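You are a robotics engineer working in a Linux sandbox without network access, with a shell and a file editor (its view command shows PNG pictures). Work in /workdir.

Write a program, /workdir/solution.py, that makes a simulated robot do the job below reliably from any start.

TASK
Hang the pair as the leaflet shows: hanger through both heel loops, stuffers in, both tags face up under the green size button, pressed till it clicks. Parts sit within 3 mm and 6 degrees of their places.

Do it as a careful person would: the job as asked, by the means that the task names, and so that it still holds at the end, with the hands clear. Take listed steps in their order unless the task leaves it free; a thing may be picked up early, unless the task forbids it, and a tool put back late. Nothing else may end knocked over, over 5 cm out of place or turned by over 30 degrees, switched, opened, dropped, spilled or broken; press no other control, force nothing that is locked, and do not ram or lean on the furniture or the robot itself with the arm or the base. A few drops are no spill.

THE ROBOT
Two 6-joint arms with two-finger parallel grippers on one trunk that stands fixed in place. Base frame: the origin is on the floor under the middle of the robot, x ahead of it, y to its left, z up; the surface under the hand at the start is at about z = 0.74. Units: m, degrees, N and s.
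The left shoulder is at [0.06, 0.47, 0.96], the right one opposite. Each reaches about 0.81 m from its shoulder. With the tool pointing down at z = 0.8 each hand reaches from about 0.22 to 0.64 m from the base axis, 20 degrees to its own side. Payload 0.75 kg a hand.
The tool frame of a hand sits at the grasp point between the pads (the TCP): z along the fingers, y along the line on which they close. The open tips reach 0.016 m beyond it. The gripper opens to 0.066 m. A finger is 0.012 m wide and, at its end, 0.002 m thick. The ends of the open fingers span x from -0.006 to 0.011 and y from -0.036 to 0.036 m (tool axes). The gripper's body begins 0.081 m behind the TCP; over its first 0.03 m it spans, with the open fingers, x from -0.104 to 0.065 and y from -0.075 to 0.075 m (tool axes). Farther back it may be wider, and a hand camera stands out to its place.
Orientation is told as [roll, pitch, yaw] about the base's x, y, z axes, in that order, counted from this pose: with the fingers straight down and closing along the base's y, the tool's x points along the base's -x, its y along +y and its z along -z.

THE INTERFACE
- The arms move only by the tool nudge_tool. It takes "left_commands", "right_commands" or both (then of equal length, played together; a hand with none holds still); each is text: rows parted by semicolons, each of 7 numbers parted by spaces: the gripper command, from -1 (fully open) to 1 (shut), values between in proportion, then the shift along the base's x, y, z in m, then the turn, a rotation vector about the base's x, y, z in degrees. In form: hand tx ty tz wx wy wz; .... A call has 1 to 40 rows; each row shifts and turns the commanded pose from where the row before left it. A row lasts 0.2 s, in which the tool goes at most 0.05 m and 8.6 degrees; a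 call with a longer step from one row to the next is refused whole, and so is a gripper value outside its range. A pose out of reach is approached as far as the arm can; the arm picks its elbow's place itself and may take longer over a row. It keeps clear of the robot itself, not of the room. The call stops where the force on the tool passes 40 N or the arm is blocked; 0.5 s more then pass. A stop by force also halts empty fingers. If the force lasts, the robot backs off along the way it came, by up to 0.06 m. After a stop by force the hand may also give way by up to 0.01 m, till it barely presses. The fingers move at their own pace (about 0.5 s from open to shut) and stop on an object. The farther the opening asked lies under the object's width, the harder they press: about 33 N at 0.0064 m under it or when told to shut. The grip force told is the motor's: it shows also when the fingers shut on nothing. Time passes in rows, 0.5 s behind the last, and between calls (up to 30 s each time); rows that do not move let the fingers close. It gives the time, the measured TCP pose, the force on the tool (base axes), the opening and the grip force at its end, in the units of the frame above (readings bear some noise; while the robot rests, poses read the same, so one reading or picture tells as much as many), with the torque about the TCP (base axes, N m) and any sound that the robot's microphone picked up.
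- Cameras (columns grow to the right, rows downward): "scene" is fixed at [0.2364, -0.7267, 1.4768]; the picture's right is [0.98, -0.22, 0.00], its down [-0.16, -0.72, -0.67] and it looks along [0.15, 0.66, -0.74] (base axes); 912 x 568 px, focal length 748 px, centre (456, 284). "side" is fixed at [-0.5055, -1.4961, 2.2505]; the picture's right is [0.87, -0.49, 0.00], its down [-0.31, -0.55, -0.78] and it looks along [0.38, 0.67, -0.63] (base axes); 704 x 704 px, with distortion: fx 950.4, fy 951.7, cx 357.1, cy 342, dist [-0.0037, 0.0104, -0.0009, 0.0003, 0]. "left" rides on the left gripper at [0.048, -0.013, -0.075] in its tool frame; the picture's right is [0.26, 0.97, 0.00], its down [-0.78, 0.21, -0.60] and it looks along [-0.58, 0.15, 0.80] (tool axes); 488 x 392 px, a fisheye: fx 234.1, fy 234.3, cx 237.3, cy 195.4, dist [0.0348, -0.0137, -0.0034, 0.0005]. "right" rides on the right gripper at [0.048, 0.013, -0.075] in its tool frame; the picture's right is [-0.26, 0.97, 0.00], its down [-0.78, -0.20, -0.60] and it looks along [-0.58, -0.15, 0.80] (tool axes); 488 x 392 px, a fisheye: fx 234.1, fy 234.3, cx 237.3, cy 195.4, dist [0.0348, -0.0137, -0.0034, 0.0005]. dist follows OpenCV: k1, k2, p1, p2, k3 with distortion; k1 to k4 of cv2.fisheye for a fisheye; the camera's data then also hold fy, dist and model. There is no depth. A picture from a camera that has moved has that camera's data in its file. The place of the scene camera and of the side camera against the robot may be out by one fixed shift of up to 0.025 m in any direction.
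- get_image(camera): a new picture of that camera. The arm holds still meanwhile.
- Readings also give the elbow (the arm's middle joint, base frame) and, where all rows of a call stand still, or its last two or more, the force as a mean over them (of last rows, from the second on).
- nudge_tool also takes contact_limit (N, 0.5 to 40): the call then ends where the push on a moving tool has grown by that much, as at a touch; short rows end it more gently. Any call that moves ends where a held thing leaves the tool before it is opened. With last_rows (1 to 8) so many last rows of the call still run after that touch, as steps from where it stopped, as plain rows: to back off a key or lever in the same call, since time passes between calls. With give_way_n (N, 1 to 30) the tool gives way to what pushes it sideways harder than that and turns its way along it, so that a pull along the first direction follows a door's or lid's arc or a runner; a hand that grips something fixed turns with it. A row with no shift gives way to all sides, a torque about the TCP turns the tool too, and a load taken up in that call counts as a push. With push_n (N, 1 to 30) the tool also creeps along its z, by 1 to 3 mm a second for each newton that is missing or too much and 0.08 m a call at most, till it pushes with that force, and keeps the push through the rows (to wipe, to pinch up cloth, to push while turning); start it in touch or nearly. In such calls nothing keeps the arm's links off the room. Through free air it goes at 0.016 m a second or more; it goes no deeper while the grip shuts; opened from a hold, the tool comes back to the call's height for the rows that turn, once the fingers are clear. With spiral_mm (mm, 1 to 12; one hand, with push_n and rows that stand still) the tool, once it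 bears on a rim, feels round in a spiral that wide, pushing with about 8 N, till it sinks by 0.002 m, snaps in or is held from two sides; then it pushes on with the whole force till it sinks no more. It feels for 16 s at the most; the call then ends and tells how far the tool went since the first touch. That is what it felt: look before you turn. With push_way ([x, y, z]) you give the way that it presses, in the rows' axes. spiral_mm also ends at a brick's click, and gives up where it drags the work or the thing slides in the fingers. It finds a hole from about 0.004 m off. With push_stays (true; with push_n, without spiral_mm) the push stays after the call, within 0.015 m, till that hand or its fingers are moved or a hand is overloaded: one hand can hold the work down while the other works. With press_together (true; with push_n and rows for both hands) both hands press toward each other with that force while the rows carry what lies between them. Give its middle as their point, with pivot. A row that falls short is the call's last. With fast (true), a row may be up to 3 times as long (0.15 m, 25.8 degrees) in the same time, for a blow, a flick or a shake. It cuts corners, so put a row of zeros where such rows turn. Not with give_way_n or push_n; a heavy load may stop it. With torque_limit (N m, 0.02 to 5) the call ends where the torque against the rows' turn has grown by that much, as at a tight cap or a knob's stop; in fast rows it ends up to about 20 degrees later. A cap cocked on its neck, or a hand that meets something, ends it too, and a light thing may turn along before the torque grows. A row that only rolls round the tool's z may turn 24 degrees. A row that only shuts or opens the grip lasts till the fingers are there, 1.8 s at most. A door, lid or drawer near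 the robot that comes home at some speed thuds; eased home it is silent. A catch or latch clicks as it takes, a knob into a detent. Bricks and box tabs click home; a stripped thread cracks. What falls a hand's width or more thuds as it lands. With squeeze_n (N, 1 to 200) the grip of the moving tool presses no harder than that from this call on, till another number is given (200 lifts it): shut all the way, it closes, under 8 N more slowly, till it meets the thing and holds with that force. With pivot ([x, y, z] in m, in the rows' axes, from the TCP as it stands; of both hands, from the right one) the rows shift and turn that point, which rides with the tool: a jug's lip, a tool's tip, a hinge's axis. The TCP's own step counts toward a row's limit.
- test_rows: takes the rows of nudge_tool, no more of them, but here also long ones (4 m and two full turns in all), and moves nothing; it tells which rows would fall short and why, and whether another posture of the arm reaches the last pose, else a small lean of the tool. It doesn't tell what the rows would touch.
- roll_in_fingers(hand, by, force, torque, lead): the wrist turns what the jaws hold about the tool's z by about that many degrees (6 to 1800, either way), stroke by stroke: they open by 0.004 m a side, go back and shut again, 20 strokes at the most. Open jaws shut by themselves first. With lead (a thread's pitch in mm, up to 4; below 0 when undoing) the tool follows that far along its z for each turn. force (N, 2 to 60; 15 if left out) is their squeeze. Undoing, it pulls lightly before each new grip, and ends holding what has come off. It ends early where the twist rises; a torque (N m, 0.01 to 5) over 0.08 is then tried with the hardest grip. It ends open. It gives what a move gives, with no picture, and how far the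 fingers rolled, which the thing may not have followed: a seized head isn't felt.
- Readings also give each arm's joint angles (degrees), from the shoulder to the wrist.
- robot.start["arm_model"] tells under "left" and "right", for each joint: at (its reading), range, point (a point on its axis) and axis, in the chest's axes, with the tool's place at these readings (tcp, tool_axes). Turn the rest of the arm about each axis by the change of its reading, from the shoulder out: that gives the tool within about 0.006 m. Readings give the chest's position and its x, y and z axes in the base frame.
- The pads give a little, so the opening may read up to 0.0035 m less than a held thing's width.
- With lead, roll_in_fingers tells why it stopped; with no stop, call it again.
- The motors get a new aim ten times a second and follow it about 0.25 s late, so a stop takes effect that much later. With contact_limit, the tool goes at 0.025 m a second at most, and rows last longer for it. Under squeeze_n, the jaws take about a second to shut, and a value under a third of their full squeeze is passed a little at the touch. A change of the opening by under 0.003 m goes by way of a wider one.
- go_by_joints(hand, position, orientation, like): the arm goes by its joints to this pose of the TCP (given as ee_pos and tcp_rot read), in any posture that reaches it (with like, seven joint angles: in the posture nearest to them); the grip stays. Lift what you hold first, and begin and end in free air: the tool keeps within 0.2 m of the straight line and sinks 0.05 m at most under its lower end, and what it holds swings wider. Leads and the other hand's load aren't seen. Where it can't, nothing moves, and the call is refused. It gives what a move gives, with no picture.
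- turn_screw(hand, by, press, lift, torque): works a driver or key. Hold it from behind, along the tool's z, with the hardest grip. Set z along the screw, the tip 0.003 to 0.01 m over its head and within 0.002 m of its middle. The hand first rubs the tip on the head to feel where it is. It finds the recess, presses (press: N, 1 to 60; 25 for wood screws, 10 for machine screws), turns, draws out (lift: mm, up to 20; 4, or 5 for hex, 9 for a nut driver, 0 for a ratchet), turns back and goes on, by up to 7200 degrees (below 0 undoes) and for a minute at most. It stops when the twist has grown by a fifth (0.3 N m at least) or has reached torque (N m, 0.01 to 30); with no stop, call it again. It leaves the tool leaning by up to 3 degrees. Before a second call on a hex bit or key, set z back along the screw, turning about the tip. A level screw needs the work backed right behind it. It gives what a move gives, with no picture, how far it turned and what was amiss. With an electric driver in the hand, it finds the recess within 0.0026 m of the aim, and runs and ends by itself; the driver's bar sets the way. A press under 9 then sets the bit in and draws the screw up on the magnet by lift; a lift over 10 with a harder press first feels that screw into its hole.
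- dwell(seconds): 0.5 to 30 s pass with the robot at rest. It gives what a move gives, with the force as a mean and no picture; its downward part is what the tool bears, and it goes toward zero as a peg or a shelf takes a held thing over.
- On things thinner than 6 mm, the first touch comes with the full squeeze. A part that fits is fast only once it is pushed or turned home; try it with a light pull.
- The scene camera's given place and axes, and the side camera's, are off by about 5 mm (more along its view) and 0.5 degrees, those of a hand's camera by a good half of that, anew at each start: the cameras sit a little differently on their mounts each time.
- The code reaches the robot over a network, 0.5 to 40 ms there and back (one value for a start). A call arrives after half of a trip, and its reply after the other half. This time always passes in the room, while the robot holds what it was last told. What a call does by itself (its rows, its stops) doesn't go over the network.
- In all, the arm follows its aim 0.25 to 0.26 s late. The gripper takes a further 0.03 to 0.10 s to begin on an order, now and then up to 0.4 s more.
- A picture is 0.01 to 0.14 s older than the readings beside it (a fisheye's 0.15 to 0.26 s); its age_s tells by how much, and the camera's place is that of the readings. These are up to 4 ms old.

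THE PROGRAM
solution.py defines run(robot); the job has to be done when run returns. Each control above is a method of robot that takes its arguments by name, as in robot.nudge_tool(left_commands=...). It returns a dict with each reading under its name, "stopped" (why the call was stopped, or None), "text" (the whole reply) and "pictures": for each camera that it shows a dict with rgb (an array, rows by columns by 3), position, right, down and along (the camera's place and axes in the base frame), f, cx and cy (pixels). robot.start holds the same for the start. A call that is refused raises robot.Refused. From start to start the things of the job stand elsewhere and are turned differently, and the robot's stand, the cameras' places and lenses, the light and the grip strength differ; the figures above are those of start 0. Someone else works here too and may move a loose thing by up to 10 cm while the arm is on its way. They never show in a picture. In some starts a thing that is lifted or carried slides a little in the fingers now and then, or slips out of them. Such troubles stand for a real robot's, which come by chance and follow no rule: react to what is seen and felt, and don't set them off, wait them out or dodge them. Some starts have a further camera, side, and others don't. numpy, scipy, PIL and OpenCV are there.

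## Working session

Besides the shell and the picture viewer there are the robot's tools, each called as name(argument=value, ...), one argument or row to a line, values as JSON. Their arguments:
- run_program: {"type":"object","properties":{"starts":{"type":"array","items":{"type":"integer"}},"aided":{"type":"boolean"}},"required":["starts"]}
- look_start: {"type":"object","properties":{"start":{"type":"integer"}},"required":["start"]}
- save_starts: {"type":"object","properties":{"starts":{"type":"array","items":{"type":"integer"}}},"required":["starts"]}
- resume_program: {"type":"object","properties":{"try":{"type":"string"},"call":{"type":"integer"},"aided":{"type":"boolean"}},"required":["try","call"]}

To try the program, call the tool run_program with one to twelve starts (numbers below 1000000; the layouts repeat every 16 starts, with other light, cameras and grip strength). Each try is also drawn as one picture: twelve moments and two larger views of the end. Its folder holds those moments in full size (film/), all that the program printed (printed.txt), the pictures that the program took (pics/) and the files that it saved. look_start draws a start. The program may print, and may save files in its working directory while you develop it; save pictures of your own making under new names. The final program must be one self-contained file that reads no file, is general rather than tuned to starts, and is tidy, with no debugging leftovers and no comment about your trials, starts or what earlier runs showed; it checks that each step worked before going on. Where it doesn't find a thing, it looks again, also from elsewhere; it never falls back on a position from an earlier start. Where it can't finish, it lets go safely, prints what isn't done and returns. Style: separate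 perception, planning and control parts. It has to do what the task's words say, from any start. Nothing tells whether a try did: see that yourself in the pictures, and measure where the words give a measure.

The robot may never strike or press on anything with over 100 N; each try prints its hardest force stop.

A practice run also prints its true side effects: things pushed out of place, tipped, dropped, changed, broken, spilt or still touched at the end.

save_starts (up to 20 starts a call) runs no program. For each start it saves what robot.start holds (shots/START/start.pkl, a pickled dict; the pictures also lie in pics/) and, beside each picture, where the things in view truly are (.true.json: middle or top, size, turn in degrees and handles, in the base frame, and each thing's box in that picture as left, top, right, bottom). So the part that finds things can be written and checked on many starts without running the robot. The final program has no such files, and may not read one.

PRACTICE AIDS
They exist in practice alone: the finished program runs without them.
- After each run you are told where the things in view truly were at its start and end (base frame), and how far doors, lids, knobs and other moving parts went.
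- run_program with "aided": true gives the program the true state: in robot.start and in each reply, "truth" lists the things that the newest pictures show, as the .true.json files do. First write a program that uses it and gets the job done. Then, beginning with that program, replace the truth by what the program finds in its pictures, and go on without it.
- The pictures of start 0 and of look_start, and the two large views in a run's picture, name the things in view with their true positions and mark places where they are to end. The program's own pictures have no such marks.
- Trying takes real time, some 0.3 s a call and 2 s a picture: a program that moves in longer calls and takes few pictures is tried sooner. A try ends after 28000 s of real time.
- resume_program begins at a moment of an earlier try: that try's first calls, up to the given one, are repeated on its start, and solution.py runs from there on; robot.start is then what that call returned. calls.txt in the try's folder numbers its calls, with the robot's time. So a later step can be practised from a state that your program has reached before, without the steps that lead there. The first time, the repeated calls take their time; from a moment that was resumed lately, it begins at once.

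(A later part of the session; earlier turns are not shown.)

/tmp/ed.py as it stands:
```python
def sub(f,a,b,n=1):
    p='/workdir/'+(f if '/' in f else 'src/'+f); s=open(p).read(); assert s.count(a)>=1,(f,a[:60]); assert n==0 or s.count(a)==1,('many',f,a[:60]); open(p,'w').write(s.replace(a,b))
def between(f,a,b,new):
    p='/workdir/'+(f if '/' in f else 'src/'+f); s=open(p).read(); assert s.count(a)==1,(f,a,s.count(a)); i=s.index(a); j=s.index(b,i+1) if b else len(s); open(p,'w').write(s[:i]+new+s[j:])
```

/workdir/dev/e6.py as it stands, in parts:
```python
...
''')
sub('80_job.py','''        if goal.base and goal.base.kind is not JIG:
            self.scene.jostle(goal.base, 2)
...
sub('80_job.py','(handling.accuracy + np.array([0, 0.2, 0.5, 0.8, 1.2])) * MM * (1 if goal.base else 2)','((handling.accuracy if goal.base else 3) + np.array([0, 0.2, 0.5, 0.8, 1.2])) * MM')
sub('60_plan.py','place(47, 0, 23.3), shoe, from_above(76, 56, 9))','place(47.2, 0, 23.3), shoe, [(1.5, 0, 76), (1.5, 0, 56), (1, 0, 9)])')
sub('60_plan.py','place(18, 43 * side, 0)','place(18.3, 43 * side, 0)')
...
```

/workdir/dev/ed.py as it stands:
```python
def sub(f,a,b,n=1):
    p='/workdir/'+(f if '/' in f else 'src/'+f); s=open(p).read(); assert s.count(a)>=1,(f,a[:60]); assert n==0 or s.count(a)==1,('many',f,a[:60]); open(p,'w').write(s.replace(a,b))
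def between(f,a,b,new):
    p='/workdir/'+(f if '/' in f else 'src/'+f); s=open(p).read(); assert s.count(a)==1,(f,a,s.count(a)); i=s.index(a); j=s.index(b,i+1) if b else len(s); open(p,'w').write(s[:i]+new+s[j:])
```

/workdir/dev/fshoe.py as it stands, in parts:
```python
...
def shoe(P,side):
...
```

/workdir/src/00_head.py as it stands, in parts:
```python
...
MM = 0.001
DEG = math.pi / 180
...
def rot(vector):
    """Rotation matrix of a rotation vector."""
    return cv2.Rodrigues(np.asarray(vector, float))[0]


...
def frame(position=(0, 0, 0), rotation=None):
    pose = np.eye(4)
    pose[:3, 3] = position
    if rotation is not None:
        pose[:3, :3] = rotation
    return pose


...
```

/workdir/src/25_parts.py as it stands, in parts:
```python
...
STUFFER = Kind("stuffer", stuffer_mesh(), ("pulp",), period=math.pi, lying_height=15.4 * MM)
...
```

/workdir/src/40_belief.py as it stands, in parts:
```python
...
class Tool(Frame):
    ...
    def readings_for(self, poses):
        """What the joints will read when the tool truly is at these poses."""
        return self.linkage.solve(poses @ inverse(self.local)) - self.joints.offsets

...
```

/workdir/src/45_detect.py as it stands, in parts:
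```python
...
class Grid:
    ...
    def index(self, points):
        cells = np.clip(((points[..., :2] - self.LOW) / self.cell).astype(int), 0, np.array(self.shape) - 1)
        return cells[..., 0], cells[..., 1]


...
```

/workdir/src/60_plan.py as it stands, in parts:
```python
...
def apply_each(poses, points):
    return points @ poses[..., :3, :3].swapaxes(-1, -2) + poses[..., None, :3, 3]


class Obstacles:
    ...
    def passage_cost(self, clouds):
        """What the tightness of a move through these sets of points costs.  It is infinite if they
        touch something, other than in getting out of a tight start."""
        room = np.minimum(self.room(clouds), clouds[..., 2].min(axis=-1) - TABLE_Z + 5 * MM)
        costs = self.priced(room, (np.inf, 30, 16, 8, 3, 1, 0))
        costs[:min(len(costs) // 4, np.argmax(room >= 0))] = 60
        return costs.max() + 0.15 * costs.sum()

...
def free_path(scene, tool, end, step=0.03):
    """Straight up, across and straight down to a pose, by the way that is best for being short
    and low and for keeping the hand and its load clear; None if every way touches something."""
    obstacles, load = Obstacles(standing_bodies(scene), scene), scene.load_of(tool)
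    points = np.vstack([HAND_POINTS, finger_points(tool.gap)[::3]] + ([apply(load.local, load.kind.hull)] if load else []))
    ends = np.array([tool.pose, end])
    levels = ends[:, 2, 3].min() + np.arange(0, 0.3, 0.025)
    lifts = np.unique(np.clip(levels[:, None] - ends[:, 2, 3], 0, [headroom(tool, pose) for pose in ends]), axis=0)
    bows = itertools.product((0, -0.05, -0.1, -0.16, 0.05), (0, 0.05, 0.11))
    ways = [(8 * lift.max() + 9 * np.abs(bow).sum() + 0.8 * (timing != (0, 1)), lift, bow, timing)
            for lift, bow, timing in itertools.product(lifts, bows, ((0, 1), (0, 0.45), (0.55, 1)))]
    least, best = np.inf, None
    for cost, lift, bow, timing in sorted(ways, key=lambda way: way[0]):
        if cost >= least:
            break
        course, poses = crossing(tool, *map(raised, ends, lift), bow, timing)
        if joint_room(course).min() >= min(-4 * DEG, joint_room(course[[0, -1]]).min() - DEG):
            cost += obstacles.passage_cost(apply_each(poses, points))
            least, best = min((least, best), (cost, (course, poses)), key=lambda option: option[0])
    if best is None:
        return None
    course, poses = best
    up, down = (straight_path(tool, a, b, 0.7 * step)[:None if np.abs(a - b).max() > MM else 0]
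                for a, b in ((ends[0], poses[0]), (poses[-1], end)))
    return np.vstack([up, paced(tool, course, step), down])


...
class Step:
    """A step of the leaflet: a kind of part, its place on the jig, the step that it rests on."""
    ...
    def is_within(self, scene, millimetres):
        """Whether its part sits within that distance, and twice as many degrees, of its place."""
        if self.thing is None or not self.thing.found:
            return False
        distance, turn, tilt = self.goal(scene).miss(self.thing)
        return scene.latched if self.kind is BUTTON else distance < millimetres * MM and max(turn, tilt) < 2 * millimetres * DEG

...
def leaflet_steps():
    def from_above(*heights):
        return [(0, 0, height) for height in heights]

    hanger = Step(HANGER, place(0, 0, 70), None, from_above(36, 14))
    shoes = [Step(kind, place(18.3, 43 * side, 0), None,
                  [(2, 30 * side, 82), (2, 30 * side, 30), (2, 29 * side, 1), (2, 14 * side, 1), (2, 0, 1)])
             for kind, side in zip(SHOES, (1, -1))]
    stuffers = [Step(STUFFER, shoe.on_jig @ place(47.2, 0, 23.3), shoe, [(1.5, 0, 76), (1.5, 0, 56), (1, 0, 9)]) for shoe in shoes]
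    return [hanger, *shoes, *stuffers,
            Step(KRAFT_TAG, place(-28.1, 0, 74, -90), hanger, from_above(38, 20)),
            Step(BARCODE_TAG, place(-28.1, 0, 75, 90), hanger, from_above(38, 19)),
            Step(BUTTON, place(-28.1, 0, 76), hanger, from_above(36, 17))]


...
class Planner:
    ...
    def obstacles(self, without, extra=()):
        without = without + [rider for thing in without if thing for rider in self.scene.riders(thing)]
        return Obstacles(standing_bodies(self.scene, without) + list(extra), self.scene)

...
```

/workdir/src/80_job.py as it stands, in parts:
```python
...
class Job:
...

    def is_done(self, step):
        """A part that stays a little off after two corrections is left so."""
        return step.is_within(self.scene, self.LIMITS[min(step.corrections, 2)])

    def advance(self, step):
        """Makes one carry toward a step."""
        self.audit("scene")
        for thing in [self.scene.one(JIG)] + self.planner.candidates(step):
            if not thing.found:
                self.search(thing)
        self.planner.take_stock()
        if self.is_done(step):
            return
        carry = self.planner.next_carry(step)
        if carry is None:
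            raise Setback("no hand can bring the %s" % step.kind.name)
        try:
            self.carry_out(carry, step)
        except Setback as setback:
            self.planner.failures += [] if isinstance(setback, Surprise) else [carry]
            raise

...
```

```bash
cd /workdir/dev && grep -n "def settled" -A8 ../src/00_head.py; grep -n "JOINT_LOW" ../src/10_arm.py; cat > e7.py <<'EOF'
from ed import *
between('60_plan.py','    stuffers = [Step(STUFFER','    return [hanger, *shoes','''    # The insole makes a stuffer lean a little, forward and outward.
    stuffers = [Step(STUFFER, shoe.on_jig @ frame(np.array([47, -0.3 * side, 23.3]) * MM, rot(np.array([-2.3 * side, 1.4, 0]) * DEG)),
                     shoe, [(1, -side, 76), (1, -side, 56), (0.7, 0, 9)]) for shoe, side in zip(shoes, (1, -1))]
''')
sub('60_plan.py','''            cost += obstacles.passage_cost(apply_each(poses, points))
''','''            cost += obstacles.passage_cost(apply_each(poses, points)) + 0.4 * max(0, bend - course[:, 2].min()) / DEG
''')
sub('60_plan.py','''    least, best = np.inf, None
    for cost, lift''','''    least, best, bend = np.inf, None, min(45 * DEG, *tool.readings_for(ends)[:, 2])
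    for cost, lift''')
sub('60_plan.py','''    """Straight up, across and straight down to a pose, by the way that is best for being short
    and low and for keeping the hand and its load clear; None if every way touches something."""''','''    """Straight up, across and straight down to a pose, by the way that is best for being short and low,
    for keeping the elbow bent and the hand and its load clear; None if every way touches something."""''')
between('80_job.py','    def is_done(self, step','    def advance(','''    def is_done(self, step):
        """The limit widens once later steps are under way, and with each correction."""
        has_passed = any(later.tries for later in self.steps[self.steps.index(step) + 1:])
        return step.is_within(self.scene, self.LIMITS[min(max(step.corrections, has_passed), 2)])

''')
EOF
python e7.py; cd ..; python dev/build.py
```

```text
92:def settled(pose, stance):
93-    """The pose tipped by the least turn, and set as high, to lie as the stance does."""
94-    up = pose[:3, :3] @ stance[2, :3]
95-    axis = np.cross(up, UP)
96-    tip = rot(unit(axis) * math.atan2(np.linalg.norm(axis), up[2]))
97-    return frame((*pose[:2, 3], stance[2, 3]), tip @ pose[:3, :3])
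98-
99-
100-def twist_between(start, end):
15:JOINT_LOW = np.array([-135, -100, 30, -110, 12, -171]) * DEG
73:    return np.minimum(joints - JOINT_LOW, JOINT_HIGH - joints).min(axis=-1)
2712 lines
```

```bash
cd /workdir && wc -l src/* && cat src/00_head* && cat src/80_job*
```

```text
   135 src/00_head.py
    89 src/10_arm.py
   130 src/20_mesh.py
   186 src/25_parts.py
   335 src/30_camera.py
   197 src/40_belief.py
   118 src/45_detect.py
   276 src/50_eyes.py
   569 src/60_plan.py
   187 src/70_control.py
   382 src/80_job.py
  2604 total
"""Hang a pair of trainers on a studded hanger, as the leaflet shows.

The file has four parts: models (arm, parts), perception (edge fitting into one Gaussian
estimate of arms, cameras and things), planning (grasps, relays, paths) and control (moves,
visual servoing, the steps of the job).  Lengths are in metres and angles in radians, except
in the shapes of the parts (millimetres) and where a name or comment says degrees.
"""
import os

os.environ.setdefault("OMP_NUM_THREADS", "1")
os.environ.setdefault("OPENBLAS_NUM_THREADS", "1")

import collections
import itertools
import math
import re
from dataclasses import dataclass, field, replace

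import cv2
import numpy as np
from scipy.spatial.transform import Rotation

MM = 0.001
DEG = math.pi / 180
TABLE_Z = 0.74
HANDS = ("left", "right")
UP = np.array([0.0, 0.0, 1.0])


# ======================================================================================
# Geometry
# ======================================================================================

def rot(vector):
    """Rotation matrix of a rotation vector."""
    return cv2.Rodrigues(np.asarray(vector, float))[0]


def rotvec(matrix):
    return Rotation.from_matrix(matrix).as_rotvec()


def rot_x(a):
    c, s = math.cos(a), math.sin(a)
    return np.array([[1, 0, 0], [0, c, -s], [0, s, c]])


def rot_y(a):
    c, s = math.cos(a), math.sin(a)
    return np.array([[c, 0, s], [0, 1, 0], [-s, 0, c]])


def rot_z(a):
    c, s = math.cos(a), math.sin(a)
    return np.array([[c, -s, 0], [s, c, 0], [0, 0, 1]])


def frame(position=(0, 0, 0), rotation=None):
    pose = np.eye(4)
    pose[:3, 3] = position
    if rotation is not None:
        pose[:3, :3] = rotation
    return pose


def flat(x, y, z=0.0, yaw=0.0):
    """A level pose."""
    return frame((x, y, z), rot_z(yaw))


def inverse(pose):
    return frame(-pose[:3, :3].T @ pose[:3, 3], pose[:3, :3].T)


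def apply(pose, points):
    return np.asarray(points) @ pose[:3, :3].T + pose[:3, 3]


def shifted(pose, shift):
    return frame(pose[:3, 3] + shift, pose[:3, :3])


def raised(pose, height):
    return shifted(pose, UP * height)


def twisted(pose, twist):
    """The pose shifted by twist[:3] and turned about its own origin by twist[3:]."""
    return frame(pose[:3, 3] + twist[:3], rot(twist[3:]) @ pose[:3, :3])


def settled(pose, stance):
    """The pose tipped by the least turn, and set as high, to lie as the stance does."""
    up = pose[:3, :3] @ stance[2, :3]
    axis = np.cross(up, UP)
    tip = rot(unit(axis) * math.atan2(np.linalg.norm(axis), up[2]))
    return frame((*pose[:2, 3], stance[2, 3]), tip @ pose[:3, :3])


def twist_between(start, end):
    return np.r_[end[:3, 3] - start[:3, 3], rotvec(end[:3, :3] @ start[:3, :3].T)]


def yaw_of(pose):
    return math.atan2(pose[1, 0], pose[0, 0])


def tilt_of(pose):
    return math.acos(min(1.0, max(-1.0, pose[2, 2])))


def wrap(angle, period=2 * math.pi):
    return (angle + period / 2) % period - period / 2


def unit(vectors):
    return vectors / (np.linalg.norm(vectors, axis=-1, keepdims=True) + 1e-12)


def skew(v):
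    return np.array([[0, -v[2], v[1]], [v[2], 0, -v[0]], [-v[1], v[0], 0]])


def lever(offset):
    """Maps a twist about one point to the same motion told about a point `offset` away."""
    matrix = np.eye(6)
    matrix[:3, 3:] = -skew(offset)
    return matrix


def orthonormal(matrix):
    u, _, vt = np.linalg.svd(matrix)
    return u @ vt


# ======================================================================================
# Control: the job
# ======================================================================================

# How a kind is handled: the squeeze (N); by how much it is tipped back on its way in, so that a toe
# does not drag (degrees); the height over its place at which it is let go, and how much higher will
# do; how exactly it is led, and how exactly set down; the spot of it and the distance from there
# that count (all millimetres).
Handling = collections.namedtuple("Handling", "squeeze lean drop slack tolerance accuracy spot size")
HANDLING = {HANGER: Handling(25, 0, 0.0, 2.0, 1.0, 1.2, (0, 0, 0), 30),
            BUTTON: Handling(25, 0, 0.0, 1.0, 1.0, 1.2, (0, 0, 0), 20),
            STUFFER: Handling(12, 0, 2.2, 2.0, 1.5, 0.9, (0, 0, 15), 30),
            **dict.fromkeys(SHOES, Handling(25, 3, 1.0, 1.0, 1.5, 1.4, (40, 0, 55), 50)),
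            **dict.fromkeys(TAGS, Handling(12, 0, 0.5, 5.0, 1.0, 1.2, (0, 0, 0), 25))}


class Job:
    """Works through the leaflet, looking after every move."""

    MOST_TRIES, LIMITS = 12, (2.3, 2.7, 7)

    def __init__(self, robot):
        self.robot, self.scene = robot, Scene(robot.start)
        self.arms = {hand: Arm(robot, self.scene, hand) for hand in HANDS}
        self.fixed_cameras = [name for name in self.scene.cameras if name not in HANDS]
        self.steps = leaflet_steps()
        self.planner = Planner(self.scene, self.steps)
        self.grasp = self.origin = self.hand_origin = None

    # ---- looking ----

    def look(self, camera, *watched):
        picture = Picture(self.robot.get_image(camera=camera)["pictures"][camera])
        return self.scene.take_in(camera, picture, watched)

    def audit(self, camera, *watched, trusted=False):
        """Takes a picture.  A loose thing that seems gone from its place, or a watched one that shows
        badly and is not trusted, is checked with the fixed cameras, and looked for anew unless they
        show it there."""
        sightings = self.look(camera, *watched)
        doubted = [thing for thing, sighting in sightings.items() if self.planner.is_loose(thing)
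                   and (sighting.refuted or thing in watched and not (trusted or sighting.good or sighting.hidden))]
        others = [other for other in self.fixed_cameras if other != camera]
        for other in others:
            second = self.look(other) if doubted else {}
            doubted = [thing for thing in doubted if thing not in second or not second[thing].good]
        self.discover(doubted, others + [camera])
        return sightings

    def missing(self):
        return [thing for thing in self.scene.things if not thing.found and (thing.parent is None or thing.parent.found)]

    def discover(self, things, cameras):
        for thing in things:
            if self.scene.discover(thing, cameras) and thing.kind in SHOES:
                for camera in cameras:
                    self.weigh_side(camera, thing)

    def weigh_side(self, camera, shoe):
        if not any(step.thing for step in self.steps if step.kind in SHOES):
            self.scene.weigh_side(camera, shoe)

    def survey(self):
        cameras = self.fixed_cameras + list(HANDS)
        for camera in cameras:
            self.scene.take_in(camera, Picture(self.robot.start["pictures"][camera]))
        self.discover(self.missing(), cameras)
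        for camera in cameras:
            self.scene.map_table(camera)
        for arm in self.arms.values():
            arm.hold_still()
        self.look_round()
        for camera in self.fixed_cameras:
            self.scene.map_table(camera)

    def look_round(self):
        """Clears the fixed cameras' view and looks in their pictures for what is missing."""
        for arm in self.arms.values():
            self.park(arm)
        for camera in self.fixed_cameras:
            self.look(camera)
        self.discover(self.missing(), self.fixed_cameras)

    def search(self, thing):
        """Looks for a thing from ever more places, first where it was last seen."""
        last = thing.middle[:2]
        spots = [np.array([x, y]) for x in (0.3, 0.55) for y in (0.0, -0.3, 0.3, -0.55, 0.55)]
        self.look_round()
        thing.may_have_toppled = True
        for spot in [last] + sorted(spots, key=lambda spot: np.linalg.norm(spot - last)):
            arm = self.arms["left" if spot[1] > 0 else "right"]
            pose = lookout_pose(arm.tool, spot)
            if not thing.found and pose is not None and spot[0] > DECK_EDGE:
                self.give_way_to(arm)
                arm.travel(pose)
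                self.look(arm.hand)
                self.discover(self.missing(), [arm.hand])
        if not thing.found:
            raise Setback("the %s is nowhere to be seen" % thing.name)

    # ---- moving ----

    def is_parked(self, arm):
        return arm.distance_to(parking_pose(arm.tool)) < 0.04

    def park(self, arm):
        if not self.is_parked(arm):
            arm.travel(parking_pose(arm.tool))

    def give_way_to(self, arm):
        for other in self.arms.values():
            if other is not arm:
                self.park(other)

    def steer(self, arm, aim, tolerance, check, focus=ON_FINGERTIPS):
        """Moves and looks in turns until the tool is at the pose that aim() gives."""
        for patience in (1, 1.15, 1.3, 1.6, 2, 2.5):
            is_free = arm.reach(aim(), 0.8 * patience * tolerance, focus)
            check()
            if arm.distance_to(aim(), focus) < patience * tolerance:
                return
            if not is_free:
                break
        raise Setback("the %s hand does not get to its place" % arm.hand)

    # ---- picking ----

    def pick(self, arm, thing, grasp):
        kind, planned = thing.kind, {other: other.pose for other in self.scene.things if other.found}
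        seen = []

        def aim(height):
            return lambda: raised(thing.pose @ grasp.pose, height)

        def check():
            seen.append(self.audit(arm.hand, thing, trusted=any(seen))[thing].good)
            for other, pose in planned.items():
                distance, turn, tilt = Goal(None, pose).miss(other)
                if not other.found or distance > 0.02 or max(turn, tilt) > 15 * DEG:
                    raise Surprise("the %s has moved" % other.name)

        above = apply(thing.pose, kind.hull)[:, 2].max() - apply(thing.pose @ grasp.pose, FINGERTIP)[2]
        arm.grip = 1 - 2 * grasp.opening / FULL_GAP
        arm.travel(aim(above + 0.04)())
        thing.loosen(0.2 * thing.leeway() * (thing.parent is None))
        check()
        if not any(seen):
            arm.reach(aim(above + 0.02)(), 3 * MM)
            check()
        if not any(seen):
            self.find_fallen(arm, thing, thing.jolted())
            raise Setback("the hand's camera does not make out the %s" % thing.name)
        if kind in SHOES:
            self.weigh_side(arm.hand, thing)
            if thing.kind is not kind:
                raise Surprise("this is the other shoe")
        self.steer(arm, aim(min(above, 0.022) + 8 * MM), 1.8 * MM, check)
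        self.steer(arm, aim(0), 1.2 * MM, check)
        if grasp.on_surface:
            arm.push_down(6)
        arm.shut(HANDLING[kind].squeeze)
        arm.held_gap = arm.tool.gap
        if abs(arm.tool.gap - grasp.width + 1.5 * MM) > 2.6 * MM + 0.08 * grasp.width:
            arm.open_to(grasp.opening)
            raise Setback("the grip on the %s is amiss" % thing.name)
        self.grasp, self.origin, self.hand_origin = grasp, Goal(thing.parent, thing.local), arm.tool.pose
        thing.attach(arm.tool)
        thing.loosen(0.1 * thing.leeway())
        self.check_load(arm, thing)

    def check_load(self, arm, thing):
        """Measures how the part now sits in the fingers."""
        thing.loosen(0.003 * thing.leeway())
        if not arm.has_lost_its_load():
            sighting = self.look(arm.hand, thing)[thing]
            if sighting.good:
                return
            arm.shut(HANDLING[thing.kind].squeeze)
        if arm.has_lost_its_load() or not self.scene.refind_load(arm.tool, sighting.fit.merit) and sighting.refuted:
            raise Slip("the %s has slipped" % thing.name)

    # ---- placing ----

    def aim_on_the_way(self, thing, goal, shift):
        """Where the tool must be for a held part to be at a shift of a goal's approach."""
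        return goal.off(shift) @ frame((0, 0, 0), rot_y(-HANDLING[thing.kind].lean * DEG)) @ inverse(thing.local)

    def bring(self, arm, thing, goal, check):
        """Leads a held part in by its approach and down to its place."""
        handling = HANDLING[thing.kind]
        focus = Focus(apply(thing.local, np.array(handling.spot) * MM), handling.size * MM)
        tolerance, accuracy = np.array((handling.tolerance, handling.accuracy) if goal.base else (2, 2)) * MM
        leg = goal.leg_of(thing)
        if leg is None:
            arm.rise(0.025)
            check()
            arm.travel(self.aim_on_the_way(thing, goal, goal.approach[0]))
            check()
            slide, turn, tilt = Goal(arm.tool, inverse(self.grasp.pose)).miss(thing)
            if (slide > 4 * MM or max(turn, tilt) > 5 * DEG) and np.isinf(self.planner.placing_cost(thing, goal.track())).any():
                raise Slip("the %s sits too crooked in the fingers" % thing.name)
        for shift in goal.approach[leg or 1:]:
            self.steer(arm, lambda: self.aim_on_the_way(thing, goal, shift), tolerance, check, focus)
        arm.reach(goal.off(handling.drop * MM * UP) @ inverse(thing.local), 0.7 * accuracy, focus, tries=4, learn=False)
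        check()

    def back_out(self, arm, thing, goal):
        """Leads a part that is on its way in back along that way."""
        for shift in goal.approach[goal.leg_of(thing) or 0:0:-1]:
            arm.reach(shifted(arm.tool.pose, (goal.off(shift) - thing.pose)[:3, 3]), 2 * MM, tries=3)

    def put(self, arm, thing, goal):
        """Brings a part to its place, anew until it sits well."""
        handling, hanger = HANDLING[thing.kind], self.scene.one(HANGER)
        presses = thing.kind is BUTTON and goal.base

        def check():
            if goal.base and thing is not hanger:
                self.scene.jostle(hanger if thing.kind in SHOES else goal.base)
            self.check_load(arm, thing)

        for allowed in ((handling.accuracy if goal.base else 3) + np.array([0, 0.2, 0.5, 0.8, 1.2])) * MM:
            try:
                self.bring(arm, thing, goal, check)
                offset = goal.offset(thing) - handling.drop * MM * UP
                if presses:
                    self.press(arm, thing, offset)
                elif np.linalg.norm(offset[:2]) < allowed and abs(offset[2]) < allowed + handling.slack * MM:
                    return
            except Slip:
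                raise
            except Setback:
                arm.shut(handling.squeeze)
                check()
            if presses and self.scene.latched:
                return self.square_up(arm, hanger)
        raise Setback("the %s does not go home" % thing.name)

    def press(self, arm, thing, offset):
        """Presses the button, if it sits on the stud, ever harder until it has clicked."""
        for force in range(8, 33, 6) if offset[2] < 10 * MM or self.scene.latched else ():
            arm.push_down(force)
            if self.scene.latched:
                break
        arm.push_down(0)
        self.check_load(arm, thing)

    def square_up(self, arm, hanger):
        """Turns the hanger, by the button on its stud, to the middle of its play on the pins."""
        for _ in range(6):
            self.scene.jostle(hanger)
            self.look(arm.hand, hanger)
            turn = yaw_of(inverse(self.scene.one(JIG).pose) @ hanger.pose)
            if abs(turn) < DEG:
                break
            arm.reach(hanger.pose @ flat(0, 0, 0, -turn) @ inverse(hanger.pose) @ arm.tool.pose, 0, tries=1, learn=False)

    def let_go(self, arm, thing, goal, opening):
        arm.open_to(opening)
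        thing.settle(goal.base, goal.local)
        arm.rise(apply(thing.pose, thing.kind.hull)[:, 2].max() - apply(arm.tool.pose, FINGERTIP)[2] + 0.02)
        sighting = self.look(arm.hand, thing)[thing]
        if not sighting.good and not sighting.hidden:
            self.find_fallen(arm, thing, thing.jolted())

    def carry_out(self, carry, step):
        arm, thing, goal = self.arms[carry.tool.hand], carry.thing, carry.goal
        self.give_way_to(arm)
        self.pick(arm, thing, carry.grasp)
        step.thing = None
        if thing.kind is BUTTON:
            self.scene.latched = False
        self.put(arm, thing, goal)
        self.let_go(arm, thing, goal, carry.grasp.opening)

    # ---- setbacks ----

    def find_fallen(self, arm, thing, leads):
        """Looks for a part that has not stayed where it was, first at these leads."""
        self.scene.lose(thing)
        thing.leads, thing.may_have_toppled = leads, True
        cameras = [arm.hand] + self.fixed_cameras
        for camera in cameras:
            self.look(camera)
        self.discover([thing], cameras)

    def give_up_load(self, arm, thing, places):
        """Opens a hand that holds its part badly or not at all, and looks where that has gone."""
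        leads = [(place.base, place.local) for place in places if np.linalg.norm(place.offset(thing)[:2]) < 0.04]
        leads += [(None, pose) for pose in self.planner.landings(thing)]
        if not arm.has_lost_its_load():
            arm.open_to(min(FULL_GAP, arm.tool.gap + 0.012))
        self.scene.lose(thing)
        arm.rise(0.05)
        arm.open_to(0.05)
        self.find_fallen(arm, thing, leads)

    def unload(self, arm, thing, step):
        """Sets down what a hand still holds: where it is, if that is its place or where it came
        from; else on a free place; else with the hand back where it took hold."""
        arm.shut(HANDLING[thing.kind].squeeze)
        places = [step.goal(self.scene)] * (thing.kind is step.kind) + [self.origin]
        if arm.has_lost_its_load():
            return self.give_up_load(arm, thing, places)
        fast = thing.kind is BUTTON and self.scene.latched
        goal = next((place for place in places if fast or place.miss(thing)[0] < 5 * MM), None)
        if goal is None:
            self.back_out(arm, thing, places[0])
            goal = self.planner.resting_place(thing)
            if goal is None:
                arm.rise(0.025)
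                arm.travel(raised(self.hand_origin, 0.04))
                arm.reach(raised(self.hand_origin, 3 * MM), 2 * MM, tries=2, learn=False)
                return self.give_up_load(arm, thing, places)
            self.bring(arm, thing, goal, lambda: self.look(arm.hand, thing))
        self.let_go(arm, thing, goal, min(FULL_GAP, arm.tool.gap + 0.012))

    def recover(self, step):
        """Gets the hands empty and clear."""
        for arm in self.arms.values():
            for _ in range(4):
                try:
                    load = self.scene.load_of(arm.tool)
                    if load:
                        self.unload(arm, load, step)
                    if not self.is_parked(arm):
                        arm.rise(0.04)
                    break
                except Setback:
                    arm.hold_still()

    # ---- the steps ----

    def is_done(self, step):
        """The limit widens once later steps are under way, and with each correction."""
        has_passed = any(later.tries for later in self.steps[self.steps.index(step) + 1:])
        return step.is_within(self.scene, self.LIMITS[min(max(step.corrections, has_passed), 2)])

    def advance(self, step):
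        """Makes one carry toward a step."""
        self.audit("scene")
        for thing in [self.scene.one(JIG)] + self.planner.candidates(step):
            if not thing.found:
                self.search(thing)
        self.planner.take_stock()
        if self.is_done(step):
            return
        carry = self.planner.next_carry(step)
        if carry is None:
            raise Setback("no hand can bring the %s" % step.kind.name)
        try:
            self.carry_out(carry, step)
        except Setback as setback:
            self.planner.failures += [] if isinstance(setback, Surprise) else [carry]
            raise

    def work(self):
        """Always turns to the first step that is not done, until none is left or one will not go."""
        while True:
            self.planner.take_stock()
            step = next((step for step in self.steps if not self.is_done(step)), None)
            if step is None or step.tries == self.MOST_TRIES:
                return
            is_correction = step.is_within(self.scene, self.LIMITS[-1])
            try:
                self.advance(step)
            except Setback:
                self.recover(step)
            step.tries, step.corrections = step.tries + 1, step.corrections + is_correction

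    def do(self):
        for stage in (self.survey, self.work, self.look_round):
            try:
                stage()
            except Setback:
                self.recover(self.steps[0])
        undone = [step.kind.name for step in self.steps if not step.is_within(self.scene, 3)]
        print("Not done: " + ", ".join(undone) if undone else "The pair is hung.")


def run(robot):
    Job(robot).do()
```

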